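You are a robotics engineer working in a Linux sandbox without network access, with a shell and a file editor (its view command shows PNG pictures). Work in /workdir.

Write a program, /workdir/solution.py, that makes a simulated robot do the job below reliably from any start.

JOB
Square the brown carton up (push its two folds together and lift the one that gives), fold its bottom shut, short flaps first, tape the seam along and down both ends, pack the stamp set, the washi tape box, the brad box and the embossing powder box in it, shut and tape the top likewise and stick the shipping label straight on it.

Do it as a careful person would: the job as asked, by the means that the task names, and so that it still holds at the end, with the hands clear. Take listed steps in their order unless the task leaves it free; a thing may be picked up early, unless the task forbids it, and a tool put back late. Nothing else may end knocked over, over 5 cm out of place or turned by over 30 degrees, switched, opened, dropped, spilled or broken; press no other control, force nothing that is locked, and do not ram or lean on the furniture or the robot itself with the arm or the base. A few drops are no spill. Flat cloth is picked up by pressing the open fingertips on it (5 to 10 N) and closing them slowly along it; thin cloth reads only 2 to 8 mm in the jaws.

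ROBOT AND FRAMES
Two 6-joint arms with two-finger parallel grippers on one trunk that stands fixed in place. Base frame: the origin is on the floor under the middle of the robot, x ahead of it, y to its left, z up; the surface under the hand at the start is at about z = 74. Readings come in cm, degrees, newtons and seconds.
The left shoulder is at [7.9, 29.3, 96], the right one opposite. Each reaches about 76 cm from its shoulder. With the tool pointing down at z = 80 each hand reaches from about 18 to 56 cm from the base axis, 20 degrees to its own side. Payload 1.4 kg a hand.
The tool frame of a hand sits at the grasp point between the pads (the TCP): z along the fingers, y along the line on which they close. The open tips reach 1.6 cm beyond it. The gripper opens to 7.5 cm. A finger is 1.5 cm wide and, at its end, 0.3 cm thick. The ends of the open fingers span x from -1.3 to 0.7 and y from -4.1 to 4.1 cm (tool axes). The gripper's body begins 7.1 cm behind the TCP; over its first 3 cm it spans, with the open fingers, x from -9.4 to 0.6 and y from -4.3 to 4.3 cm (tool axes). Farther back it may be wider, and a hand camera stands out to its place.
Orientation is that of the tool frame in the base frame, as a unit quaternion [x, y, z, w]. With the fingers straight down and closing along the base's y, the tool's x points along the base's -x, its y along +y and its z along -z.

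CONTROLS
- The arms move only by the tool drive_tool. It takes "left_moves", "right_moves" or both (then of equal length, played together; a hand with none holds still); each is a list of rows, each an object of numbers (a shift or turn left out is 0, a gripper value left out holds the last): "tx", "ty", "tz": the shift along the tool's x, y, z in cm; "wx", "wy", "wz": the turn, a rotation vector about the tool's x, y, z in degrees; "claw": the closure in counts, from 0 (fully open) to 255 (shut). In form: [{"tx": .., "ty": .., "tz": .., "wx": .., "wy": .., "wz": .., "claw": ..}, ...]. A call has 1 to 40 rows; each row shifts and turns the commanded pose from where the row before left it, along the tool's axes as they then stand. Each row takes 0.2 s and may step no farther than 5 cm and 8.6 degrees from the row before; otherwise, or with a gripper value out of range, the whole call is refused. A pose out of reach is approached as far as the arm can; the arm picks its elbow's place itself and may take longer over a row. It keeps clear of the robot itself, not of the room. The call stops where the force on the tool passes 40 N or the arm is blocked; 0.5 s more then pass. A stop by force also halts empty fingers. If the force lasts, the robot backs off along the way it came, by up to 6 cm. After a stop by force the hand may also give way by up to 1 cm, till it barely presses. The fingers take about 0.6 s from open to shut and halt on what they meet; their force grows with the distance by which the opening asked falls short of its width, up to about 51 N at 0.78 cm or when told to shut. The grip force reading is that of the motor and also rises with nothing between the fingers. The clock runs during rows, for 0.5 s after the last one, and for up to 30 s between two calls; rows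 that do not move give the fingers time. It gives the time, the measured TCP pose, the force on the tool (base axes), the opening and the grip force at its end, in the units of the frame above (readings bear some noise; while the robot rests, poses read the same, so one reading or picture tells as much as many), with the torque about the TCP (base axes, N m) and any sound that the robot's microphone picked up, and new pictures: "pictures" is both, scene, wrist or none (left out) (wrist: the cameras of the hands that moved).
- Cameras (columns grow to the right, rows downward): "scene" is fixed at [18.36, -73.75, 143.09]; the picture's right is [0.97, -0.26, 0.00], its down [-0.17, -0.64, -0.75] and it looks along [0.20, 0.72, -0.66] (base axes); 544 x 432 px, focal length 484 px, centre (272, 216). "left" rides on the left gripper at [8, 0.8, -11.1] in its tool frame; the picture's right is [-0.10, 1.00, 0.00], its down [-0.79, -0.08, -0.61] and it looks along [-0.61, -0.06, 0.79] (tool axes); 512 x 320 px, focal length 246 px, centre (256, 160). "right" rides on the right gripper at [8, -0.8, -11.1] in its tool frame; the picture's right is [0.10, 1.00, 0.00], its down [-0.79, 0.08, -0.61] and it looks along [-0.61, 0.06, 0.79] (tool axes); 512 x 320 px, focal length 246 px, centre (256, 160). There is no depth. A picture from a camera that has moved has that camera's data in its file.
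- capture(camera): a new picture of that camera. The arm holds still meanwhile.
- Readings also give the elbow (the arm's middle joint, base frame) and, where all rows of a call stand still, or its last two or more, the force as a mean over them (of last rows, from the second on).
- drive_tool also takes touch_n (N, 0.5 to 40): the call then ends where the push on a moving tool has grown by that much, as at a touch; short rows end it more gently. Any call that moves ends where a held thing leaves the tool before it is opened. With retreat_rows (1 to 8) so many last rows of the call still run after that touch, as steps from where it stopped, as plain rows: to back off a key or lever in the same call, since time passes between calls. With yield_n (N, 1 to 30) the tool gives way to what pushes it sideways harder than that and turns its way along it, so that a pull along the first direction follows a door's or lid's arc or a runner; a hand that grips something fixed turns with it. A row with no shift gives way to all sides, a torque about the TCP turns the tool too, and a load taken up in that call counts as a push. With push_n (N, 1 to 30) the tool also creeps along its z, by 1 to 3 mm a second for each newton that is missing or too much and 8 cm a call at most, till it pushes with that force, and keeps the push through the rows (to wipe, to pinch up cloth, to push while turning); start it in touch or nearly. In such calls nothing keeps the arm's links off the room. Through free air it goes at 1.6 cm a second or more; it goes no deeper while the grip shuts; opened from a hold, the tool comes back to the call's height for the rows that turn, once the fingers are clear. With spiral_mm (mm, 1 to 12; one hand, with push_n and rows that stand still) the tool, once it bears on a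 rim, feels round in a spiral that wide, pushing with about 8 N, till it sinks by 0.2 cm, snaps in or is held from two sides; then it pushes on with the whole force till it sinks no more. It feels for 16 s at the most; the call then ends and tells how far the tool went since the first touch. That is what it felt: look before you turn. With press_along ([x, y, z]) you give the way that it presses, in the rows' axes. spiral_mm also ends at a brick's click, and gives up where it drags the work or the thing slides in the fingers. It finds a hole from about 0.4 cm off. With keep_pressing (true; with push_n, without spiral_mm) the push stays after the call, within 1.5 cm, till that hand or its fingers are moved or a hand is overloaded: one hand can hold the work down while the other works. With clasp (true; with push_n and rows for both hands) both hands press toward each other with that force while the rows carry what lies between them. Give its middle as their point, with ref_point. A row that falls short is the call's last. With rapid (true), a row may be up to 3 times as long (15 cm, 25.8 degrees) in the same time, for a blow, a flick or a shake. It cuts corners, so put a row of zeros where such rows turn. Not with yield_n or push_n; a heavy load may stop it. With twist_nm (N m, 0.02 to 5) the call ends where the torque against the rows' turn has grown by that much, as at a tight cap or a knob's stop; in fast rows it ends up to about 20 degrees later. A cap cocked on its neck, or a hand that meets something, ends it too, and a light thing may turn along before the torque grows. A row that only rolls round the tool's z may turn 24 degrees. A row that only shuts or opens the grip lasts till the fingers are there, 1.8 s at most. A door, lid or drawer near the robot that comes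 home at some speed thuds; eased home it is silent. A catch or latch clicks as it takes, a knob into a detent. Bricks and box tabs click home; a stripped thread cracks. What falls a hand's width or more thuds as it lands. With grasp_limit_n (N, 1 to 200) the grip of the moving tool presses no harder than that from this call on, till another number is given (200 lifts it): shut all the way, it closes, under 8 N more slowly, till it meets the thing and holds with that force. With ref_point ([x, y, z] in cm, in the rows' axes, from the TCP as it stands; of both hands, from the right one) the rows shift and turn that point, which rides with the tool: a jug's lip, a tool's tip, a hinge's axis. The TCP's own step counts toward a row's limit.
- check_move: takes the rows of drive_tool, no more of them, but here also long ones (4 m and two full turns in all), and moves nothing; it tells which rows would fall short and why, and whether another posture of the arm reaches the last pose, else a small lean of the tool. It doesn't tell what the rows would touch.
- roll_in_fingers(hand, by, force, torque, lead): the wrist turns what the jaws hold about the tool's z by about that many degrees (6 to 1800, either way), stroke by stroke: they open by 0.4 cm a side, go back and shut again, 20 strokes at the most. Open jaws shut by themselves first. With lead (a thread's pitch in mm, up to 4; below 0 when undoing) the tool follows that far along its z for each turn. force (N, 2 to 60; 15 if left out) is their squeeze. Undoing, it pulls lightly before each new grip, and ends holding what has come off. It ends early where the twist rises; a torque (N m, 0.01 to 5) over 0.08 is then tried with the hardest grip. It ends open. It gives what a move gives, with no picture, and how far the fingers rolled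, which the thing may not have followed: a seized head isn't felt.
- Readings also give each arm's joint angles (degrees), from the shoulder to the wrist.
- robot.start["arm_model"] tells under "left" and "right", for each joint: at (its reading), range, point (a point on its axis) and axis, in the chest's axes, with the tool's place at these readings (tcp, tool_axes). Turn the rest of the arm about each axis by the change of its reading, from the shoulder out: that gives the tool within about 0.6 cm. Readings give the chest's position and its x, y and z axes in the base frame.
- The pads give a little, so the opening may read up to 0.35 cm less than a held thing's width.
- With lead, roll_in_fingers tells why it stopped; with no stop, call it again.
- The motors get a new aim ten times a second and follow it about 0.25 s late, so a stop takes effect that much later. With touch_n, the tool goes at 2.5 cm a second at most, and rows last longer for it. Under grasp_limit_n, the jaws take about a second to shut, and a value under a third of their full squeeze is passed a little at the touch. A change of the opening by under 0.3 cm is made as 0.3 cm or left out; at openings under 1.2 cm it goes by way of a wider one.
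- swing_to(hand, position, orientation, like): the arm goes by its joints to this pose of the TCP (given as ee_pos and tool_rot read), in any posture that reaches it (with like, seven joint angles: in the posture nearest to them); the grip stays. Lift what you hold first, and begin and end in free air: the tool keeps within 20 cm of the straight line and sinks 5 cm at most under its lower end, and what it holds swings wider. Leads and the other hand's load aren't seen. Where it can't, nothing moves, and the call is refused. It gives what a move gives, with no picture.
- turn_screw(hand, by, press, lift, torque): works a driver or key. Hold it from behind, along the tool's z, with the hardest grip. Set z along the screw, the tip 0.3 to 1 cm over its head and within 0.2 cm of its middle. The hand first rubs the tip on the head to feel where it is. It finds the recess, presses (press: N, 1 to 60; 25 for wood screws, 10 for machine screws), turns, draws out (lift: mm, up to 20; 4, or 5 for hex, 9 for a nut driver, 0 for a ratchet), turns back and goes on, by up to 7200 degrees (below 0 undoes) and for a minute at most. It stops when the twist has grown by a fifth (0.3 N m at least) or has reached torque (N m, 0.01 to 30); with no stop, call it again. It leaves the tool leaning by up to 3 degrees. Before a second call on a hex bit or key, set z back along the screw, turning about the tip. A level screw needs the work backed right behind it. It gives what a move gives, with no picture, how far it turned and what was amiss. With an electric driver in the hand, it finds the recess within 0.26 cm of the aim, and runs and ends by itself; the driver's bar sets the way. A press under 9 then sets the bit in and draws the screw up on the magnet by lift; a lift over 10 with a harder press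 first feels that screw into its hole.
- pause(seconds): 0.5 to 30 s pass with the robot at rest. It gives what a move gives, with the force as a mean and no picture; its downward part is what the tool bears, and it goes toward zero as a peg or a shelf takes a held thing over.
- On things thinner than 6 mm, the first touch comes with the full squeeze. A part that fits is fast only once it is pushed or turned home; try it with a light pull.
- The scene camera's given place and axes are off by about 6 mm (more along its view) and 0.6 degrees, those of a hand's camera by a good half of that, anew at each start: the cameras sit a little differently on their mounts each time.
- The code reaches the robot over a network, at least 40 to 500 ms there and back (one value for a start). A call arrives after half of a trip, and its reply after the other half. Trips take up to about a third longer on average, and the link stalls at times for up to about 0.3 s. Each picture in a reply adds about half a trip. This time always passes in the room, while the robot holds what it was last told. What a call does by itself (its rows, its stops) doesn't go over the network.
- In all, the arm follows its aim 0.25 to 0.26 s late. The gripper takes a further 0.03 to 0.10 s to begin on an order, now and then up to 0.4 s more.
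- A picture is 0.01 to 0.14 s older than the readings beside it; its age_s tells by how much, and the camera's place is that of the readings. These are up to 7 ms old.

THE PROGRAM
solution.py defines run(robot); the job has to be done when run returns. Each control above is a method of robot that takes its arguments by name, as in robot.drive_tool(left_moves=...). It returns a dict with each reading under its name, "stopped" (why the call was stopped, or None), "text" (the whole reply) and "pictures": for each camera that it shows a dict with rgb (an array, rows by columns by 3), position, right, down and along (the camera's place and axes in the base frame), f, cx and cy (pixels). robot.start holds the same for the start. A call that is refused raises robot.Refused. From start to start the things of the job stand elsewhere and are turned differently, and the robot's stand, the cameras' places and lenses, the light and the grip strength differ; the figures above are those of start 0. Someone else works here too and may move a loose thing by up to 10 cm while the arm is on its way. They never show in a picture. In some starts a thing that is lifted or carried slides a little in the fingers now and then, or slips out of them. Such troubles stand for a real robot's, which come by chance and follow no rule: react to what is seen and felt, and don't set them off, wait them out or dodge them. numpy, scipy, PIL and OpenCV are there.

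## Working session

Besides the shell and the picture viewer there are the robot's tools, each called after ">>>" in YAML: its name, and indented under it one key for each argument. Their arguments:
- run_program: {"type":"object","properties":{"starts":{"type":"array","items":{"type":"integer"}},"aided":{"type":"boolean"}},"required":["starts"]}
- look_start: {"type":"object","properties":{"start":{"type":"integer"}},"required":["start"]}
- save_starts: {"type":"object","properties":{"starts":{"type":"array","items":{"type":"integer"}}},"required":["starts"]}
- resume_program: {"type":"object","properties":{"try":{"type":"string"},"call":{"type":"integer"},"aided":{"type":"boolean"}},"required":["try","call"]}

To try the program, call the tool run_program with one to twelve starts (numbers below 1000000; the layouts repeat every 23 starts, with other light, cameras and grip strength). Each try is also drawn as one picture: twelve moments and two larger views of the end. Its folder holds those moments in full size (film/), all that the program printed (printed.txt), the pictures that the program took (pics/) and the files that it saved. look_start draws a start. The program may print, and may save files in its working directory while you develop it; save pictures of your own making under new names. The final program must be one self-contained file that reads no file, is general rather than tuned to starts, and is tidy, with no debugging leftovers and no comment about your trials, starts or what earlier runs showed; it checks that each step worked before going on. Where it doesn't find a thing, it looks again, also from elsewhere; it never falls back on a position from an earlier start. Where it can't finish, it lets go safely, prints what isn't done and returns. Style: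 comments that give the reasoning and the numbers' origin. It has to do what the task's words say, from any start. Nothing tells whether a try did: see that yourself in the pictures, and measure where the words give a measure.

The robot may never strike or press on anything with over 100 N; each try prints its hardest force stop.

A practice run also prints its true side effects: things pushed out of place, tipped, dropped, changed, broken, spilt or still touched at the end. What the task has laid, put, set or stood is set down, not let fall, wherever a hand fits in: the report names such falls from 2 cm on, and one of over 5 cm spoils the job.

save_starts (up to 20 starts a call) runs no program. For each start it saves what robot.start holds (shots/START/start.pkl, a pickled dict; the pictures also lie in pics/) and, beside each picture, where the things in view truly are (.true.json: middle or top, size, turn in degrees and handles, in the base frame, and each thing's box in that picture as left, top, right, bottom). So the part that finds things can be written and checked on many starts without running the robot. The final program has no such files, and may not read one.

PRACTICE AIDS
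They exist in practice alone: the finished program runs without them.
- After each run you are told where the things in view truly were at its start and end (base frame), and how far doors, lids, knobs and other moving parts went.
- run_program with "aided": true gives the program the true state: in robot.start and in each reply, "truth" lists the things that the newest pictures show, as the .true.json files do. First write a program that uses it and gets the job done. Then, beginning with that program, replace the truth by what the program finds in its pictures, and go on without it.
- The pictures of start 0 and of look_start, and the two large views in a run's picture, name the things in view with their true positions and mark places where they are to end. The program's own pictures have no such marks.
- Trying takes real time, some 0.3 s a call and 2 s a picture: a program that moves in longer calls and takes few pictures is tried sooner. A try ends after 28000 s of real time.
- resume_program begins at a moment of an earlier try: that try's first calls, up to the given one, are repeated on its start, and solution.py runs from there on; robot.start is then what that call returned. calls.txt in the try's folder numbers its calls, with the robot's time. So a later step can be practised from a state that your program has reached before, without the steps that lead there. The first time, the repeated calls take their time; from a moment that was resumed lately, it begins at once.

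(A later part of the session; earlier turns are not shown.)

```bash
cd /workdir && cat src/f_carton.py
```

```text
# ------------------------------------------------------------------ the carton

END = LENGTH / 2 + CARD  # from the carton's middle to the outside of a short wall
WRIST_TURN = 70  # of a quarter turn the hands make so much; the table does the rest as the carton lands on an edge
WORK_YAW = 35  # turned so, the gun and the holding hand both have room at the far end of the seam


def blend(a, b, share):
    """The carton part of the way from one place on the table to another."""
    return a.placed(a.p + share * (b.p - a.p), heading(a.R) + share * wrap(heading(b.R) - heading(a.R)))


class CartonWork(Bench):
    def both(self, aim, *keys):
        return {arm: [aim(arm, *key) for key in keys] for arm in self.arms}

    def begin(self, aim, hover, near, claws=None):
        """Bring both hands up to the carton, and see that it has stayed put."""
        self.go({arm: aim(arm, *hover) for arm in self.arms}, claws or dict.fromkeys(self.arms, 0))
        self.check_carton()
        self.move(self.both(aim, near))
        self.settle(*self.arms)

    def places(self, carton, yaws, near):
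        """The carton at each free place on the table, those near the given spot and of the first yaws first."""
        def cost(place):
            return math.hypot(1.3 * (place[0] - near[0]), place[1] - near[1]) + 1.5 * yaws.index(place[2])

        boxes = self.obstacles(self.carton)[1:] + STAND
        shapes = {yaw: carton.placed(O, yaw).balls() for yaw in yaws}
        for x, y, yaw in sorted(itertools.product(np.arange(28, 56, 2.0), np.arange(-36, 4, 2.0), yaws), key=cost):
            balls = shapes[yaw] + (x, y, 0, 0)
            if x > self.near_edge + 8 + abs(yaw) / 15 and clearance(balls, boxes) > 1.2:
                yield carton.placed((x, y), yaw)

    # ------------------------------------------------------------------ squaring

    def fold_aim(self, arm, carton, way, shear, force=0.0, rise=0.0, lean=0.0, down=0.0, gap=0.0):
        """A fingertip's edge on a fold, with the front wall risen about its right crease.

        The walls only part if the push is level with the creases. So the fingers lean outward, and the
        right ones are opened till the inner tip is 0.84 cm up when the outer one stands on the table.
        """
        offset, pitch = way
        G = Rz(heading(carton.R))
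        e, d = G[:, 0], -G[:, 1]
        foot = V(*carton.p[:2], TABLE + CARD) + (LENGTH - WIDTH * cos(carton.shear)) / 2 * d
        left = foot + LENGTH * (sin(rise) * Z - cos(rise) * d)
        right = foot + WIDTH * (sin(shear - rise) * Z + cos(shear - rise) * d)
        tilt = 30 if arm is self.left else -25
        R = frame(np.tan(np.radians(tilt)) * d + np.tan(np.radians(pitch)) * e - Z, -e)
        at = V(0.4 if pitch else -0.3, -arm.sign * (self.fold_width(arm, pitch) / 2 + 0.3), 1.6)
        push = arm.sign * force * unit(right - left)
        if arm is self.left:
            return Aim(left + offset * e - gap * d, turn(-lean * e) @ R, at, push * (1, 1, not down) - down * Z)
        return Aim(right + offset * e + gap * d, R, at, push - down * Z * (shear < 5))

    def fold_width(self, arm, pitch):
        return 0 if arm is self.left else 1.4 + pitch**2 / 3000

    def plan_folds(self, carton, states):
        """For each hand, where along its fold it has room in these states of the carton."""
        ways, ratings = {}, []
        for arm in self.arms:
            def rate(way):
                aims = [self.fold_aim(arm, carton, way, *state) for state in states]
                return self.rate(arm, aims + [backed(aims[0], 7)], self.obstacles(self.carton)[1:], (),
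                                 self.fold_width(arm, way[1]))

            ways[arm], rating = best(itertools.product((0, 1.5, -1.5, 3, -3), (0, 10, 20, 30)), rate, 2.6)
            ratings.append(rating)
        return ways, min(ratings)

    def plan_squaring(self, carton):
        shear = carton.shear
        states = [(shear, 0, 0, 0, 0, 0.7), (shear, 15 if shear < 20 else 2), (90,), (125, 0, 24, 12), (156, 0, 43, 12)]
        return self.plan_folds(carton, states)

    def drag_aim(self, arm, flat, way, force=0.0):
        along, pitch = way
        p = V(*flat.p[:2], TABLE + 1.1) + Rz(heading(flat.R)) @ V(along, 11 * arm.sign, 0)
        out = Rz(math.degrees(math.atan2(*(p - shoulder(arm.sign))[1::-1])))
        return Aim(p, out @ Ry(-pitch) @ DOWN, TIP, -force * Z)

    def drag(self, goal):
        """Pull the flat carton along under two fingertips, which grip it better than the table does."""
        flat, ways = self.carton, {}
        for arm in self.arms:
            ways[arm], rating = best(itertools.product((0, -3, -8), (10, 25, 40, 55)), lambda way: self.rate(
                arm, [self.drag_aim(arm, place, way).moved(up * Z) for place in (flat, goal) for up in (0.5, 7)],
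                self.obstacles(self.carton)[1:]), 3)

        def aim(arm, share, up, force=0):
            aim = self.drag_aim(arm, blend(flat, goal, share), ways[arm], force)
            return aim.moved(up * Z, aim.push)

        self.begin(aim, (0, 7), (0, 1.5))
        self.move(self.both(aim, (0, 0), (0, 0, 3.5)), step=0.7)
        self.move(self.both(aim, (0.5, 0, 3.5), (1.1, 0, 3.5), (1, 0)), step=0.8)
        self.carton = goal
        self.move(self.both(aim, (1, 7)))

    def square_up(self):
        """Open the carton, from a place where both hands have room, till it stands square by itself."""
        for _ in range(7):
            self.measure_shear(self.watch_carton(*self.arms))
            if self.carton.shear > 80:
                return
            if self.carton.shear < 20 and self.plan_squaring(self.carton)[1] < 1:
                spots = self.places(self.carton, (0, -10, 10, -20), V(38, -18))
                goal, rating = best(itertools.islice(spots, 60), lambda flat: self.plan_squaring(flat)[1], 2.2)
                if rating > self.plan_squaring(self.carton)[1] + 0.5:
                    self.drag(goal)
                    continue
            self.square()
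        raise Trouble("the carton does not stay square")

    def square(self):
        """Push the folds together, lift the right one, and bend the walls past square as they spring back."""
        carton = self.carton
        ways, rating = self.plan_squaring(carton)
        if rating < -0.5:
            raise Trouble("no room at the carton's folds")

        def aim(arm, *state, up=0):
            aim = self.fold_aim(arm, carton, ways[arm], *state)
            return aim.moved(up * Z, aim.push)

        def start(arm, up, down=0):
            return aim(arm, carton.shear, 0, 0, 0, down, 0.7, up=up)

        self.begin(start, (8,), (1,), {arm: self.fold_width(arm, ways[arm][1]) for arm in self.arms})
        self.move(self.both(start, (0, 4)), step=0.5)
        self.note("touch", *[arm.point() - arm.aim.p for arm in self.arms])
        if carton.shear < 20:
            self.move(self.both(aim, (2, 5, 0, 0, 4), (2, 15, 0, 0, 4)), step=0.4)
            self.move(self.both(aim, (12, 15, 0, 0, 4)), step=0.5)
            self.note("lift", *[arm.point() - arm.aim.p for arm in self.arms])
            if norm(self.left.point() - self.right.point()) < norm(self.left.aim.p - self.right.aim.p) - 2.5:
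                raise Trouble("a fingertip slipped off the fold")
        # The toggle needs less and less force as it opens.
        rising = [(shear, force, 0, 0, 3) for shear, force in ((20, 12), (30, 9), (45, 6), (60, 4), (72, 2))]
        self.move(self.both(aim, *[s for s in rising if s[0] > carton.shear], (88, 2, 2, 12)), step=1.2)
        self.note("up", *[arm.point() - arm.aim.p for arm in self.arms])
        # The creases keep about 0.6 of their greatest bend, and more the longer it lasts.
        self.move(self.both(aim, *[(s, 1.5, 2 + 0.6 * (s - 88), 12) for s in np.linspace(100, 156, 5)]), step=1.2)
        self.note("over", *[arm.point() - arm.aim.p for arm in self.arms])
        self.robot.pause(seconds=8)
        self.move(self.both(aim, *[(s, 1, 2 + 0.6 * (s - 100), 12) for s in np.linspace(144, 100, 4)],
                            (92, 0, 0, 12), (84, 0, 0, 12, 0, 1.2)), step=1.2)
        self.carton = carton.sheared(87)
        self.move({arm: arm.aim.moved(carton.R @ V(5, 3 * arm.sign, 0)) for arm in self.arms})

    def measure_shear(self, views):
        shears = range(72, 104, 3) if self.carton.shear > 70 else (2,)
        fits = [match_carton(self.carton.sheared(shear), views, 1.8, 3) for shear in shears]
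        self.carton = max(fits, key=lambda fit: fit[1])[0]
        self.note("shear", self.carton, [round(fit[1]) for fit in fits])

    # ------------------------------------------------------------------ carrying

    @staticmethod
    def clamp_aim(arm, way, p, yaw, tumble, gap=0.0, force=0.0, down=0.0):
        """The flat back of the shut fingers on a short wall; their edges would slip."""
        lean, pitch, up = way
        G = Rz(yaw)
        return Aim(p + G @ Ry(tumble) @ V(0, 0, up) + G @ V(0, arm.sign * (END + gap), 0),
                   G @ Ry(min(tumble, WRIST_TURN) - pitch) @ Rx(-arm.sign * lean) @ DOWN, V(0, -0.3 * arm.sign, 1.6),
                   -arm.sign * force * G[:, 1] - down * Z)

    @staticmethod
    def carry_path(start, goal, tumble):
        """Middle, yaw and tumble on the way. To tumble, its corners need the middle 15.5 cm up."""
        a, b = heading(start.R), heading(goal.R)
        if not tumble:
            return [(start.p + share * (goal.p - start.p) + up * Z, a + share * (b - a), 0)
                    for share, up in ((0, 0), (0, 1), (0.33, 1), (0.67, 1), (1, 1), (1, 0.4), (1, 0))]
        corners = (goal.corners() - goal.p) @ Rz(b)
        edge = corners[np.argmin(corners @ Ry(WRIST_TURN - 90)[2])]
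        landing = [(goal.p + Rz(b) @ (edge - Ry(angle - 90) @ edge), b, angle) for angle in (WRIST_TURN, 80, 90)]
        return [(start.p, a, 0), (start.p + 3 * Z, a, 0)] + [
            (V(*(start.p + share * (landing[0][0] - start.p))[:2], TABLE + 15.5), a + share * (b - a), share * WRIST_TURN)
            for share in (0.2, 0.6, 1)] + landing

    def plan_carry(self, start, goal, tumble):
        path, boxes, ways, ratings = self.carry_path(start, goal, tumble), self.obstacles(self.carton), {}, []
        shape = start.balls()
        shape[:, :3] = (shape[:, :3] - start.p) @ Rz(path[0][1])
        swept = np.vstack([np.c_[p + shape[:, :3] @ (Rz(yaw) @ Ry(over)).T, shape[:, 3]] for p, yaw, over in path[2:-1]])
        ratings.append(4 * clearance(swept, boxes[1:] + STAND))
        pitches = (65, 55, 75, 45, 85) if tumble else (15, 0, 30, 45, -15, 60)
        for arm in self.arms:
            def rate(way):
                aims = [self.clamp_aim(arm, way, *key) for key in (path[-1] + (0, 7), path[0] + (2,), path[4], path[-1] + (2,))]
                return self.rate(arm, aims + [backed(aims[1], 5), backed(aims[3], 5)], boxes)

            if min(ratings) < 0:
                break
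            ways[arm], rating = best([(lean, p, up) for up in (0, 2.5) for lean in (38, 47, 30, 56) for p in pitches], rate, 2.6)
            ratings.append(rating)
        return ways, min(ratings)

    def carry(self, goal, tumble=0):
        """Clamp the carton between the hands and set it down as the goal, tumbled about its length."""
        ways, rating = self.plan_carry(self.carton, goal, tumble)
        if len(ways) < 2 or rating < -0.5:
            raise Trouble("no room to take the carton between the hands")
        path = self.carry_path(self.carton, goal, tumble)

        def aim(arm, key, gap, force=0, down=0, back=0):
            aim = self.clamp_aim(arm, ways[arm], *key, gap, force, down)
            return backed(aim, back) if back else aim

        self.begin(aim, (path[0], 2, 0, 0, 5), (path[0], 2))
        self.move(self.both(aim, (path[0], 0), (path[0], 0, 7)), step=0.6)
        span = norm(self.left.point() - self.right.point())
        self.note("clamp", span, list(ways.values()), *[arm.point() - arm.aim.p for arm in self.arms])
        if abs(span - 2 * END) > 2.5:
            raise Trouble("the hands did not meet the carton's ends")
        self.move(self.both(aim, *[(key, 0, 7) for key in path[1:-2]]), step=1.2, swing=4)
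        self.note("carried")
        self.move(self.both(aim, (path[-2], 0, 7, 1), (path[-1], 0, 7, 1.5), (path[-1], 0), (path[-1], 2.5)), step=0.6)
        self.carton = goal
        self.move(self.both(aim, (path[-1], 2.5, 0, 0, 5)))

    def bring(self, rate, yaws, near):
        """Have the carton at a place that rates well for what comes next."""
        for _ in range(3):
            here = rate(self.carton)
            if here > 1:
                return

            def worth(goal):
                rating = rate(goal)
                return min(rating, self.plan_carry(self.carton, goal, 0)[1] + 1) if rating > max(here, 0) else rating

            goal, rating = best(itertools.islice(self.places(self.carton, yaws, near), 250), worth, 2)
            self.note("bring", here, goal, rating)
            if rating < max(here + 0.5, 0):
                break
            self.carry(goal)
            self.watch_carton(*self.arms)
        if rate(self.carton) < -0.3:
            raise Trouble("no place for the carton where the hands have room")

    def plan_tumble(self, carton, tries):
        goals = self.places(carton.moved(O, carton.R @ Ry(90)), (round(heading(carton.R)), -5), carton.p)
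        return best(itertools.islice(goals, tries), lambda goal: self.plan_carry(carton, goal, 90)[1], 2)

    def tumble(self):
        """A quarter turn about its length, the upper side away from the robot."""
        self.bring(lambda carton: self.plan_tumble(carton, 2)[1], (-5, -15, 5), V(40, -14))
        self.carry(self.plan_tumble(self.carton, 12)[0], 90)
        self.watch_carton(*self.arms)

    # --------------------------------------------------------------------- flaps

    @staticmethod
    def flap_aim(arm, carton, way, angle, lever, force=0.0, gap=0.0):
        """A fingertip on the outer face of a flap that stands at this angle, so far from its crease.

        The left hand has the left short flap or the far long one, the right hand the opposite one.
        """
        short, offset, R = way
        out = arm.sign * (Y if short else X)
        crease = out * (LENGTH if short else WIDTH) / 2 + offset * (X if short else Y) + (HEIGHT / 2 - 0.4 * short) * Z
        normal, reach = cos(angle) * out + sin(angle) * Z, cos(angle) * Z - sin(angle) * out
        return Aim(carton.p + carton.R @ (crease + lever * reach + (0.5 + gap) * normal), carton.R @ R @ DOWN,
                   TIP if short else V(0.4, 0, 1.6), -force * carton.R @ (normal + 0.14 * cos(angle) * reach))

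    def plan_pair(self, carton, options, keys, walls=()):
        ways, ratings = {}, []
        boxes = self.obstacles(self.carton) + [carton.boxes()[k] for k in walls]
        for arm in self.arms:
            ways[arm], rating = best(options[arm], lambda way: self.rate(
                arm, [self.flap_aim(arm, carton, way, *key) for key in keys], boxes), 2.6)
            ratings.append(rating)
        gap = self.apart({arm: self.flap_aim(arm, carton, ways[arm], 90, 4.8) for arm in self.arms})
        return ways, min(*ratings, 2 * (gap - 1))

    def plan_shorts(self, carton, spread=0):
        """The backs of the fingers push, since their edges slip; 2.8 cm off the middle the hand fits between the long flaps."""
        options = {arm: [(True, -2.8, Ry(-pitch) @ Rx(-arm.sign * lean)) for lean in leans for pitch in (10, 22, 34)]
                   for arm, leans in zip(self.arms, ((40, 50, 60), (30, 20, 12)))}
        return self.plan_pair(carton, options, ((-spread, 6.2, 0, 5), (-spread, 6, 3), (45, 5.3, 4), (95, 4.8, 4)), (4, 6))

    def plan_longs(self, carton):
        """The hands lean apart, but push at the same place along the seam, or the carton would spin."""
        turns = {self.left: [(out, along, roll) for along in (40, 52, 62) for out, roll in ((15, 90), (8, 50), (0, 0))],
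                 self.right: [(15, along, roll) for roll in (90, 75, 60) for along in (40, 32, 50)]}

        def plan(y):
            options = {arm: [(False, y, Rx(-arm.sign * along) @ Ry(arm.sign * out) @ Rz(-arm.sign * roll))
                             for out, along, roll in turns[arm]] for arm in self.arms}
            return self.plan_pair(carton, options, ((0, 6.2, 0, 5), (0, 6, 5), (45, 5.3, 6), (90, 4.8, 7)))

        return best(map(plan, (0, 3, 5.5)), lambda plan: plan[1], 2.2)[0]

    def fold_pair(self, plan, force, dwell):
        """Fold two opposite flaps by turns: one push alone slides the carton, and of two equal ones only one gives.

        So one fingertip pushes near its flap's edge, while the other bears against its own near the crease.
        """
        carton, (ways, rating) = self.carton, plan
        short = ways[self.left][0]
        if rating < -0.5:
            raise Trouble("the flaps are out of reach")
        self.note("ways", [rotvec(way[2]) for way in ways.values()], ways[self.left][1], rating)
        across, bent = carton.R[:, int(short)], dict(zip(self.arms, np.minimum(carton.flaps[0, short::2], 40) / 0.55))

        def aim(arm, *key):
            return self.flap_aim(arm, carton, ways[arm], *key)

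        def rested(arm, lever, gap):
            return aim(arm, 0.55 * bent[arm], lever, 0, gap)

        def reached(arm, shift=O):
            """The flap's angle by the fingertip on it, and the tip's distance from the crease."""
            p = arm.point() - shift - aim(arm, 0, 0, 0, -0.5).p
            return math.degrees(math.atan2(-arm.sign * p @ across, p[2])) + 5, math.hypot(p @ across, p[2])

        self.begin(rested, (6, 5), (6, 1.5))
        for arm, goal in ((self.right, 34), (self.left, 52), (self.right, 66), (self.left, 68)):
            stop, push, angle = self.other(arm), force, max(0.55 * bent[arm], bent[arm]) + 4
            brace = max(0.55 * bent[stop], 0.85 * bent[stop]) + 4

            def press(angle, push):
                return aim(stop, brace, 3.3, np.clip(push * cos(angle) / cos(brace), 2, 1.4 * force))

            self.move({arm: [rested(arm, 6, 0.5), rested(arm, 6, 0), aim(arm, angle, 6, 0.7 * push)],
                       stop: [rested(stop, 3.3, 0.5), rested(stop, 3.3, 0), press(angle, 0.7 * push)]}, step=0.8)
            start, shift, angle = stop.point(), O, reached(arm)[0]
            while angle < goal:
                ahead = aim(arm, min(92, angle + 12), 6 - angle / 100, push)
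                self.move({arm: ahead.moved(shift, ahead.push), stop: press(angle + 6, push)}, step=0.7)
                shift = (stop.point() - start) @ across * across
                before, angle = angle, reached(arm, shift)[0]
                self.note("pair", arm.side, push, reached(arm, shift), shift @ across, carton.R.T @ (arm.point() - arm.aim.p))
                push += 0.7 * (angle < before + 4)
                if push > 2 * force:
                    raise Trouble("the flaps jam")
            bent[arm] = angle
            self.move({arm: rested(arm, 5.5, 0.5), stop: rested(stop, 3.3, 0.5)}, step=0.8)
        # From here on the pushes point down enough for the table to hold the carton.
        self.move(self.both(rested, (5.3, 0.5)), step=0.8)
        self.move(self.both(aim, (60, 5.3, 0.5 * force), (75, 5.3, force)), step=0.7)
        for push in force * V(1.3, 1.6, 2):
            self.move(self.both(aim, (90, 5.1, push)), step=0.7)
            self.note("flat", [reached(arm) for arm in self.arms])
            if min(reached(arm)[0] for arm in self.arms) > 84:
                break
        else:
            raise Trouble("the flaps do not lie down")
        self.robot.pause(seconds=dwell)
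        self.move(self.both(aim, (90, 4.8, 3), (70, 5, 2), (45, 5, 0, 1), (25, 6.2, 0, 4)), step=1)
        carton.flaps[0, short::2] = 55

    @staticmethod
    def deep_aim(arm, carton, inward, up, out=0.0, down=0.0):
        """A fingertip so far in from a short wall and above the rim, with room to go down inside.

        The left hand, which has far to reach, leans over the wall with the straight edge of its fingers.
        The right one stands upright across the carton; only high up can it lean, and there it must.
        """
        G, high = carton.R, np.clip((up + 1) / 6, 0, 1.5)
        if arm.sign > 0:
            x, R = -1.2, Rx(-np.clip(45 + 5 * up, 24, 45)) @ Rz(-90)
        else:
            x, R = -2.8, Ry(-22 * high) @ Rx(2 + 10 * high)
        return Aim(carton.p + G @ V(x, arm.sign * (LENGTH / 2 - inward), HEIGHT / 2 + up), G @ R @ DOWN,
                   V(0.2, 0, 1.6), G @ V(0, arm.sign * out, -down))

    def rate_deep(self, carton):
        return min(self.rate(arm, [self.deep_aim(arm, carton, *key) for key in ((3, 9), (4, 4), (4, 0.5), (2.4, -4.5))],
                             self.obstacles(self.carton)) for arm in self.arms)

    def bend_shorts(self, most, dwell):
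        """A crease keeps about 0.6 of its greatest bend, so the short flaps are pushed far down inside."""
        carton = self.carton

        def aim(arm, *key):
            return self.deep_aim(arm, carton, *key)

        lever = 5.4
        deepest = (lever * sin(most) - 0.5 * cos(most), lever * cos(most) + 0.5 * sin(most) - 0.4, -4 * cos(most), 4 * sin(most))
        self.begin(aim, (3, 9), (4, 4.5))
        self.move(self.both(aim, (4.5, 2.5, 0, 1), (4.5, 0.5, 0, 2), (4, -1.5, 0, 3), deepest), step=1)
        self.note("shorts", *[carton.R.T @ (arm.point() - arm.aim.p) for arm in self.arms])
        self.move(self.both(aim, (4, 0.5), (4, -1.5, 0, 2), deepest), step=1)
        self.robot.pause(seconds=dwell)
        self.move(self.both(aim, (3.5, -1), (4, 4), (3, 9)), step=1.5)
        carton.flaps[0, 1::2], carton.shear = 88, 90

    def spread_shorts(self):
        """The hand with its camera is longer than the carton, so the short flaps have to lean out."""
        carton, ways = self.carton, self.plan_shorts(self.carton, 40)[0]

        def aim(arm, angle, lever, force=0, gap=0):
            return self.flap_aim(arm, carton, ways[arm], angle, lever, -force, -1 - gap)

        self.begin(aim, (0, 11, 0, 2), (0, 8.5, 0, 2))
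        self.move(self.both(aim, (0, 5.5, 0, 2), (0, 5.5), *[(-angle, 5.5, 3) for angle in (10, 30, 50, 65)]), step=1)
        self.move(self.both(aim, (-35, 5.5), (-10, 8), (0, 11)), step=1.5)
        carton.flaps[0, 1::2] = -35
```

```bash
cd /workdir && cat src/g_tape.py src/h_pack.py src/i_job.py
```

```text
# ---------------------------------------------------------------------- taping

# The gun's handle is taken with the camera over the roll: only so can the wrist turn it nose down.
GRIP, HOLD, HANDLE_WIDTH = V(-5.8, -1.7, -0.4), Ry(-20) @ np.diag([1.0, -1.0, -1.0]), 2.1
GUN_LOAD = (4.5, HOLD.T @ (V(2.5, 0, 0) - GRIP))
GUN_BALLS = np.array([(*p, 2.8) for p in ring(ROLL, 2.3)[::3]] + [(x, -1.8, 0, 1.7) for x in range(-14, -2, 3)]
                     + [(*p, z, 1.3) for p in (ROLLER[:2], (12.5, -2.8), (10.5, -3.5)) for z in (-1.6, 0, 1.6)])
GUN_BALLS[:, :3] = (GUN_BALLS[:, :3] - GRIP) @ HOLD
NOSE_DOWN = frame(-X, -Z)  # the gun's axes in the carton's
# The roller's way: y, z over the rim, the gun's lean, and the push along y and downward. The roller's radius
# is 1.2. On the far wall the gun has to lean by over 50 degrees, or its blade meets the rim and cuts.
WALL, TOP = END + 1.2, CARD + 1.2
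NEAR_END = [(-WALL, -6, 20, 4, 0), (-WALL, -3, 20, 4, -1), (-WALL, 0, 20, 3, -1), (0.35 - WALL, 1.2, 20, 2, 2),
            (-END, TOP, 20, 1, 4), (-8.5, TOP, 15, 1, 5), (-3.5, TOP, 5, 1, 5)]
FAR_END = [(3, TOP, -10, 1, 5), (8, TOP, -28, 1, 5), (END, TOP, -38, 0.5, 4.5), (WALL - 0.35, 1.2, -43, -2, 3),
           (WALL, 0, -52, -3.5, 1.5), (WALL, -3, -55, -4, 1), (WALL, -6, -55, -4, 1)]
CUT = [(WALL, -6, -55), (WALL + 1.5, -5.5, -45), (WALL + 4.5, -4, -35), (WALL + 4, 5, -25)]


class TapeWork(CartonWork):
    def __init__(self, robot):
        super().__init__(robot)
        self.gun_home = None
        self.nose, self.hold = HOLD.T @ (ROLLER - GRIP), HOLD

    # ------------------------------------------------------- the gun on the table

    def slide_aim(self, place, way):
        back, pitch = way
        p, G = self.gun.on_table(place)
        return Aim(p + G @ V(-back, *GRIP[1:]), G @ Ry(-pitch) @ DOWN, O)

    def plan_slide(self, start, goal):
        def rate(way):
            aims = [self.slide_aim(place, way) for place in (start, goal)]
            return self.rate(self.right, aims + [backed(aim, 10) for aim in aims], self.obstacles(self.gun)[1:], (), 5)

        return best(itertools.product((7.5, 10, 12.5), (0, 15, -10, 30)), rate, 3)

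    def slide_gun(self, goal):
        arm, start = self.right, self.gun.place()
        way, rating = self.plan_slide(start, goal)
        if rating < -0.5:
            raise Trouble("the tape gun is out of reach")
        self.seize(arm, self.gun, lambda place: self.slide_aim(place, way), 5.5, HANDLE_WIDTH)
        self.move({arm: [self.slide_aim(start + share * (goal - start), way) for share in (0.33, 0.67, 1)]}, 1, 3)
        self.settle(arm, within=0.6)
        self.gun.p, self.gun.R = self.gun.on_table(goal)
        self.let_go(arm, 5)
        self.watch(self.gun, arm)

    def lift_aims(self, place, tip):
        """The gun would sag in the jaws if lifted flat, so it is first tipped up on the rim of its roll."""
        p, G = self.gun.on_table(place)
        rim = ROLL + V(0, 4.9, -2.8)
        aims = [Aim(p + G @ rim, G @ Rx(-angle) @ HOLD, HOLD.T @ (rim - GRIP)) for angle in (0, tip)]
        return aims + [aims[1].moved(9 * Z)]

    def plan_lift(self, place):
        def rate(tip):
            aims = self.lift_aims(place, tip)
            rating = self.rate(self.right, aims + [backed(aims[0], 10)], self.obstacles(self.gun)[1:], (), 5)
            return rating - (60 - tip) / 40

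        return best((60, 45, 30), rate, 2.5)

    def stage_gun(self):
        """Slide it aside, out of the carton's way, and turn it till the wrist can take it."""
        self.watch(self.gun, self.right)
        start = self.gun.place()
        if self.gun_home is None:
            self.gun_home = start
        roll = self.gun.on_table(self.gun_home)[0] + Rz(self.gun_home[2]) @ ROLL
        boxes, trial = self.obstacles(self.gun)[1:] + STAND, make_things()["tape gun"]

        def rate(place):
            trial.p, trial.R = trial.on_table(place)
            balls = np.c_[trial.p + (GUN_BALLS[:, :3] @ HOLD.T + GRIP) @ trial.R.T, GUN_BALLS[:, 3]]
            rating = min(self.plan_lift(place)[1], 1 + clearance(balls, boxes))
            return min(rating, self.plan_slide(start, place)[1], self.plan_slide(self.gun_home, place)[1]) \
                if rating > 0 else rating

        # The table is only known to reach as far as the handle lay, 6 cm beyond the roll's middle.
        options = sorted(itertools.product(range(0, -17, -4), (-6, -3, 0, 3), range(10, 71, 5)),
                         key=lambda o: -o[0] / 2 + 2 * o[1] + o[2] / 5)
        places = [V(*(roll + V(dx, dy, 0) - Rz(self.gun_home[2] + a) @ ROLL)[:2], self.gun_home[2] + a)
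                  for dx, dy, a in options if roll[0] + dx > self.near_edge + 3]
        goal, rating = best(places, rate, 2.6)
        self.note("stage", start, goal, rating)
        if rating < 0:
            raise Trouble("no place from which to take the tape gun")
        self.slide_gun(goal)

    def restore_gun(self):
        for _ in range(3):
            self.watch(self.gun, self.right)
            off = self.gun.place() - self.gun_home
            if norm(off[:2]) < 2 and abs(wrap(off[2])) < 10:
                return
            self.slide_gun(self.gun.place() - V(*off[:2], wrap(off[2])))
        raise Trouble("the tape gun is not back in its place")

    def take_gun(self):
        arm = self.right
        self.watch(self.gun, arm)
        if self.plan_lift(self.gun.place())[1] < 0.5:
            self.stage_gun()
        tip = self.plan_lift(self.gun.place())[0]
        self.seize(arm, self.gun, lambda place: self.lift_aims(place, tip)[0], 5.5, HANDLE_WIDTH)
        _, tipped, up = self.lift_aims(self.gun.place(), tip)
        self.move({arm: tipped}, swing=4)
        arm.load, arm.cargo = GUN_LOAD, GUN_BALLS
        self.gun_rest, self.gun.p = self.gun.place(), None
        self.move({arm: up}, step=1.5)

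    def lay_gun_down(self):
        arm = self.right
        flat, tipped, up = self.lift_aims(self.gun_rest, self.plan_lift(self.gun_rest)[0])
        self.go({arm: up}, pace=0.7)
        self.move({arm: tipped}, step=1)
        arm.load = None
        self.move({arm: flat}, swing=4)
        self.gun.p, self.gun.R = self.gun.on_table(self.gun_rest)
        self.let_go(arm, 5.5)

    # -------------------------------------------------------- the gun in the hand

    def measure_gun(self):
        """Show it to the left hand's camera: it may have slid or turned in the jaws."""
        arm = self.right

        def show(way):
            x, y, z, yaw = way
            return Aim(V(x, y, z), Rz(yaw) @ NOSE_DOWN @ HOLD, HOLD.T @ (ROLL - GRIP))

        way, _ = best(itertools.product((46, 50, 42), (-36, -42), (104, 100), (-10, -20)),
                      lambda way: self.rate(arm, [show(way)], self.obstacles()))
        self.go({arm: show(way)}, pace=0.7)
        p, R = arm.pose()

        def pose(x):
            G = R @ HOLD.T @ turn(x[3:])
            return p + R @ HOLD.T @ x[:3] - G @ GRIP, G

        x, views = np.zeros(6), self.look(self.scene)
        hub = pose(x)[0] + pose(x)[1] @ ROLL
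        for side in (V(0.15, 0.8, -1), V(0.4, 1, -0.55)):
            views += self.peer(self.left, hub[None], 22, 38, unit(pose(x)[1] @ side), 0.15)
        for within in (5, 1.5):
            sights = sights_of(self.gun, views, within, pose(x))
            x = fit_pose(sights, pose, np.zeros(6), V(1.5, 0.05, 0.6, 0.1, 10, 0.1))
        centre, G = pose(x)
        self.note("gun", centre, G, x, agreement(sights, centre, G), len(sights))
        if agreement(sights, centre, G) < 1 or abs(x[4]) > 15:
            raise Trouble("the tape gun does not sit well in the hand")
        self.nose, self.hold = R.T @ (centre + G @ ROLLER - p), G.T @ R

    def gun_aim(self, carton, y, z, lean, along=0.0, down=0.0):
        G = carton.R
        return Aim(carton.p + G @ V(0, y, HEIGHT / 2 + z), G @ Rx(lean) @ NOSE_DOWN @ self.hold, self.nose,
                   G @ V(0, along, -down))

    @staticmethod
    def press_aim(carton, way, up=0.0, force=0.0):
        """The left fingertips on the top, at x and y, the hand swung, laid over and rolled so far."""
        x, y, swing, lean, roll = way
        return Aim(carton.p + carton.R @ V(x, y, HEIGHT / 2 + CARD + up),
                   carton.R @ Rz(-swing) @ Rx(-lean) @ Rz(-roll) @ DOWN,
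                   V(0.6, 0, 1.6) if roll > 45 else V(-0.3, 0.3, 1.6), -force * Z)

    def plan_taping(self, carton):
        """The left hand first holds both flaps ahead of the gun, then the far one beside the gun's way."""
        shut = carton.moved(carton.p, carton.R)
        shut.flaps[0] = 90
        boxes, left, right = self.obstacles(self.carton), self.left, self.right
        near = [self.gun_aim(shut, *key) for key in ((-WALL - 2.5, -6, 20), NEAR_END[0], NEAR_END[-1])]
        far = [near[-1]] + [self.gun_aim(shut, *key) for key in FAR_END[1::2] + FAR_END[-1:] + CUT[2:]]
        with as_if_holding(right, GUN_BALLS):
            ratings = [self.rate(right, near + far[1:], boxes, (), HANDLE_WIDTH)]
            if ratings[0] < 0:
                return None, ratings[0]

            def rate(way, guns, width, force):
                aims = [self.press_aim(shut, way, *key) for key in ((0,), (0, force), (6.5 if width else 3,))]
                rating = self.rate(left, aims, boxes, shut.boxes(), width)
                widths = {left: width / 2, right: HANDLE_WIDTH}
                return min(rating, *(2 * self.apart({left: aims[0], right: gun}, widths) - 1 for gun in guns)) \
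                    if rating > 0 else rating

            ahead = best([(0, 6, 0, lean, 90) for lean in (40, 48, 32, 56)], lambda way: rate(way, near, 7, 14), 2.5)
            beside = best([(5.6, y, swing, lean, roll) for y in (6, 8.5) for lean in (77, 68, 55) for roll in (90, 15)
                           for swing in (40, 50, 30, 20)], lambda way: rate(way, far, 0, 8), 2)
        return (ahead[0], beside[0]), min(*ratings, ahead[1], beside[1])

    def tape(self):
        """One strip: up the near end, along the seam, down the far end."""
        left, right = self.arms
        self.take_gun()
        self.measure_gun()
        waiting = [self.gun_aim(self.carton, -WALL - gap, z, 20) for z in (-3, -6) for gap in (7, 5, 3.5)]
        self.go({right: best(waiting, lambda aim: self.rate(right, [aim], self.obstacles(), (), HANDLE_WIDTH), 2.5)[0]}, pace=0.7)
        self.watch_carton(left)
        carton = self.carton
        ways, rating = self.plan_taping(carton)
        if rating < -0.5:
            raise Trouble("no room for the tape gun")
        ahead, beside = ways

        def press(way, *keys):
            self.move({left: [self.press_aim(carton, way, *key) for key in keys]}, step=0.8)
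            self.note("press", carton.R.T @ (left.point() - left.aim.p))

        def roll(keys):
            for key in keys:
                self.move({right: self.gun_aim(carton, *key)}, step=0.5, swing=3)
                self.note("roll", key, carton.R.T @ (right.point() - right.aim.p))

        self.go({left: self.press_aim(carton, ahead, 8)}, {left: 7})
        self.check_carton()
        press(ahead, (6.5,), (3, 3), (0, 9), (0, 14))
        self.grip({left: 3.5})
        carton.flaps[0] = 90
        self.move({right: self.gun_aim(carton, -WALL - 2.5, -6, 20)})
        self.settle(right)
        roll([(-WALL, -6, 20)] + NEAR_END)
        press(ahead, (0,), (4,))
        self.go({left: self.press_aim(carton, beside, 3)}, {left: 0})
        press(beside, (0,), (0, 8))
        roll(FAR_END + CUT)
        press(beside, (0,), (3,))
        self.park(left)
        self.lay_gun_down()


# --------------------------------------------------------------------- packing

# For each box: its place in the carton, and the grip (pitch, and how far off its middle) with which the hand
# fits in. The low ones go under the near short flap and the far end stays empty, so both flaps can bend deep.
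SLOTS = dict(zip(GOODS, (((2.8, -5.3), (10, 2)), ((-2.9, 1.2), (0, -1)), ((-3.1, -5.9), (18, 0)), ((2.9, 2.6), (-2, -2)))))
SIDE_TILT = 12  # the hand leans to the middle, clear of the long flaps


class PackWork(TapeWork):
    @staticmethod
    def box_aim(thing, p, R, way):
        """The fingers 1.9 cm deep on the box's long sides; the jaws straighten a box that lies askew in them."""
        pitch, along, turned = way
        I = R @ Rz(turned)
        return Aim(p + R @ V(along * np.sign(cos(turned)), 0, thing.height - 0.3), I @ Ry(pitch) @ DOWN, O)

    def rate_grip(self, arm, thing, place, way):
        aim = self.box_aim(thing, *thing.on_table(place), way)
        return self.rate(arm, [aim, backed(aim, 3), backed(aim, 10), aim.moved(7 * Z)], self.obstacles(thing)[1:], (), 6.8)

    def slot_aims(self, carton, thing):
        """From above the flaps down to the floor."""
        (x, y), grip = SLOTS[thing.name]
        length, width, height = thing.solids[0][1]
        z = CARD - HEIGHT / 2 + height / 2 * cos(SIDE_TILT) + width / 2 * sin(SIDE_TILT)
        tilt = np.sign(x) * SIDE_TILT
        return [self.box_aim(thing, carton.p + carton.R @ V(x * across, y * along, z + up), carton.R @ Ry(-lean) @ Rz(90), (*grip, 0))
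                for across, along, up, lean in ((0.3, 0.7, 17.5, 25), (0.5, 0.85, 10, 6), (1, 1, 3.5, tilt), (1, 1, 0, tilt))]

    def rate_packing(self, carton):
        aims = [aim for name in GOODS for aim in self.slot_aims(carton, self.things[name])]
        return min(self.rate(self.right, aims, self.obstacles(self.carton)[1:], (), 5), self.plan_shorts(carton, 40)[1])

    def pick(self, arm, thing, way):
        self.seize(arm, thing, lambda place: self.box_aim(thing, *thing.on_table(place), way), 6.8, thing.solids[0][1][1])
        p, R = arm.aim.pose()
        arm.cargo = np.c_[(thing.boxes()[0].corners() - p) @ R, np.full(8, 0.3)]
        self.move({arm: arm.aim.moved(7 * Z)})

    def plan_direct(self, thing, place):
        ways = [(*SLOTS[thing.name][1], turned) for turned in (0, 180)]
        return best(ways, lambda way: self.rate_grip(self.right, thing, place, way), 3)

    def relay(self, thing):
        """Set a box down where the right hand can take it the way it has to go in."""
        start, boxes = thing.place(), self.obstacles(thing)[1:] + STAND
        spots = [V(x, y, TABLE + 2) for x in np.arange(self.near_edge + 1, 58, 2.5) for y in np.arange(-44, start[1] + 12, 2.5)]
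        spots = [p for p in spots if clearance(V(*p, 6)[None], boxes) > 0]
        spots.sort(key=lambda p: norm(p[:2] - start[:2]))
        goals = [place for p in spots for place in (V(*p[:2], yaw) for yaw in range(-90, 90, 30))
                 if self.plan_direct(thing, place)[1] > 2]
        grips = [(arm, (-pitch, 0, turned + skew)) for skew in (0, 20, -20) for pitch in (0, 15, 30, -15, 45, -30, 60)
                 for turned in (0, 180) for arm in self.arms]
        grips = [(arm, way, self.rate_grip(arm, thing, start, way) - abs(wrap(way[2], 180)) / 25) for arm, way in grips]
        grips = sorted((g for g in grips if g[2] > -0.5), key=lambda g: -min(g[2], 2.5))[:8]

        def rate(option):
            (arm, way, rating), goal, turned = option
            return min(rating + 1, self.rate_grip(arm, thing, goal, (way[0], 0, turned)))

        option, rating = best(itertools.product(grips, goals, (0, 180)), rate, 2.2)
        self.note("relay", thing, start, len(goals), len(grips), option and (option[0][0].side, option[0][1:], option[1:]), rating)
        if rating < 0:
            raise Trouble("the %s is out of reach" % thing.name)
        (arm, way, _), goal, turned = option
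        self.pick(arm, thing, way)
        down = self.box_aim(thing, *thing.on_table(goal), (way[0], 0, turned))
        self.go({arm: down.moved(7 * Z)}, but=[thing])
        self.move({arm: down.moved(1.5 * Z)})
        self.settle(arm)
        self.move({arm: down.moved(-0.3 * Z)}, step=0.6)
        thing.p, thing.R = thing.on_table(goal)
        self.let_go(arm, 6.5)
        if arm is self.left:
            self.park(arm)

    def pack(self, thing):
        arm = self.right
        for _ in range(3):
            self.watch(thing, min(self.arms, key=lambda a: norm(shoulder(a.sign) - thing.p)))
            self.park(self.left)
            way, rating = self.plan_direct(thing, thing.place())
            if rating > 0.8:
                break
            self.relay(thing)
        else:
            raise Trouble("the right hand cannot take the " + thing.name)
        self.pick(arm, thing, way)
        self.go({arm: self.slot_aims(self.carton, thing)[0]}, but=[thing])
        self.check_carton()
        above, *inside = self.slot_aims(self.carton, thing)
        self.settle(arm)
        self.move({arm: inside}, step=1.2)
        self.note("slot", thing, self.carton.R.T @ (arm.point() - arm.aim.p))
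        arm.cargo, thing.p = arm.cargo[:0], None
        self.grip({arm: arm.width + 1.1})
        self.move({arm: inside[-2::-1] + [above]}, step=1.5)

    # ------------------------------------------------------------------ labelling

    @staticmethod
    def label_aim(p, R, x, z, pitch):
        """The fingers one above the other, pointing along the label."""
        return Aim(p + R @ V(x, 0, z), R @ Ry(-pitch) @ Rz(-90) @ DOWN, O)

    def laying_aims(self, carton):
        """The label hangs from the fingers, so its far end lands first and the hand backs away as it sinks."""
        top, R = carton.p + (HEIGHT / 2 + CARD) * Z, carton.R @ Rz(-90)
        return [self.label_aim(top, R, x, z, 55) for x, z in ((-2.5, 13), (-2.5, 9), (-3, 7), (-4, 5), (-5, 3), (-5.5, 1.6))]

    @staticmethod
    def dab_aim(carton, x, y, up=0.0, force=0.0):
        return Aim(carton.p + carton.R @ V(x, y, HEIGHT / 2 + CARD + up), carton.R @ Ry(-28) @ Rx(10) @ DOWN, TIP, -force * Z)

    def rate_labelling(self, carton):
        boxes, aims = self.obstacles(self.carton), self.laying_aims(carton)
        return min(self.rate(self.left, aims[::5] + [aims[-1].moved(4 * carton.R[:, 1])], boxes),
                   self.rate(self.right, [self.dab_aim(carton, *key) for key in ((0, -12, 6), (2.5, 4.5), (-2.5, -4.5))], boxes))

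    def stick_label(self):
        left, right, label = self.left, self.right, self.label
        self.watch_carton(*self.arms)
        self.bring(self.rate_labelling, (25, 15, 35), V(40, -14))
        self.watch(label, left)

        def pinch(back, up=0.0):
            R = label.R if label.R[0, 0] > 0 else label.R @ Rz(180)
            return self.label_aim(label.p, R, -5.7 - back, 0.4 + up, 62)

        self.go({left: pinch(7, 3.5)}, {left: 3})
        self.confirm(label, left)
        self.move({left: pinch(3, 0.6)})
        self.settle(left)
        self.move({left: pinch(0)}, step=0.8)
        self.settle(left)
        self.grip({left: 0})
        self.note("pinch", left.width)
        self.move({left: [pinch(3, 1.5), pinch(8, 5), pinch(12, 12)]}, step=0.8)
        carton = self.carton
        aims = self.laying_aims(carton)
        left.cargo = np.array([(0, 0, z, 4) for z in (4, 8)], float)
        self.go({left: aims[0].moved(3 * Z), right: self.dab_aim(carton, 0, -14, 6)}, {right: 0}, pace=0.6)
        self.check_carton()
        left.cargo = left.cargo[:0]
        self.move({left: aims[0]})
        self.settle(left)
        self.move({left: aims[1:]}, step=0.7)
        self.move({right: [self.dab_aim(carton, 0, 0, 4), self.dab_aim(carton, 0, 0), self.dab_aim(carton, 0, 0, 0, 10)]}, step=1)
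        self.grip({left: 1.2})
        self.move({left: [aims[-1].moved(4 * carton.R[:, 1]), aims[-1].moved(8 * carton.R[:, 1] + 5 * Z)]}, step=0.8)
        self.move({right: [self.dab_aim(carton, 0, 0), self.dab_aim(carton, 0, 0, 3)]})
        self.park(left)
        for x, y in ((0, 4.3), (2.3, 4.3), (2.3, -4.3), (-2.3, -4.3), (-2.3, 4.3)):
            self.move({right: [self.dab_aim(carton, x, y, *key) for key in ((3,), (0,), (0, 7), (0,), (3,))]}, step=1.5)
        self.park(right)


# --------------------------------------------------------------------- the job


class Job(PackWork):
    def rate_flaps(self, carton):
        rating = self.rate_deep(carton)
        for plan in (self.plan_shorts, self.plan_longs):
            rating = min(rating, plan(carton)[1]) if rating > 0 else rating
        return rating

    def shut_shorts(self, most):
        self.bring(self.rate_flaps, (15, 25, 5), V(41, -14))
        self.fold_pair(self.plan_shorts(self.carton), 3.5, 1)
        self.watch_carton(*self.arms)
        self.bend_shorts(most, 20)
        self.watch_carton(*self.arms)

    def shut_longs(self):
        self.fold_pair(self.plan_longs(self.carton), 5.0, 8)
        self.watch_carton(*self.arms)

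    def place_for_tape(self):
        self.bring(lambda carton: self.plan_taping(carton)[1], (35, 28, 42, 20), V(43, -18))

    def turn_over(self):
        self.tumble()
        self.tumble()
        self.carton.R = self.carton.R @ Ry(180)
        self.carton.flaps = self.carton.flaps[::-1, [2, 1, 0, 3]]

    def pack_all(self):
        self.bring(lambda c: min(self.rate_packing(c), self.rate_flaps(c)), (15, 25, 5), V(41, -14))
        self.spread_shorts()
        self.watch_carton(*self.arms)
        for name in GOODS:
            self.pack(self.things[name])

    def steps(self):
        return [("seen", self.survey), ("staged", self.stage_gun), ("square", self.square_up), ("up", self.tumble),
                ("shorts1", lambda: self.shut_shorts(155)), ("longs1", self.shut_longs), ("placed1", self.place_for_tape),
                ("taped1", self.tape), ("over", self.turn_over), ("packed", self.pack_all),
                ("shorts2", lambda: self.shut_shorts(142)), ("longs2", self.shut_longs), ("placed2", self.place_for_tape),
                ("taped2", self.tape), ("restored", self.restore_gun), ("labelled", self.stick_label)]
```

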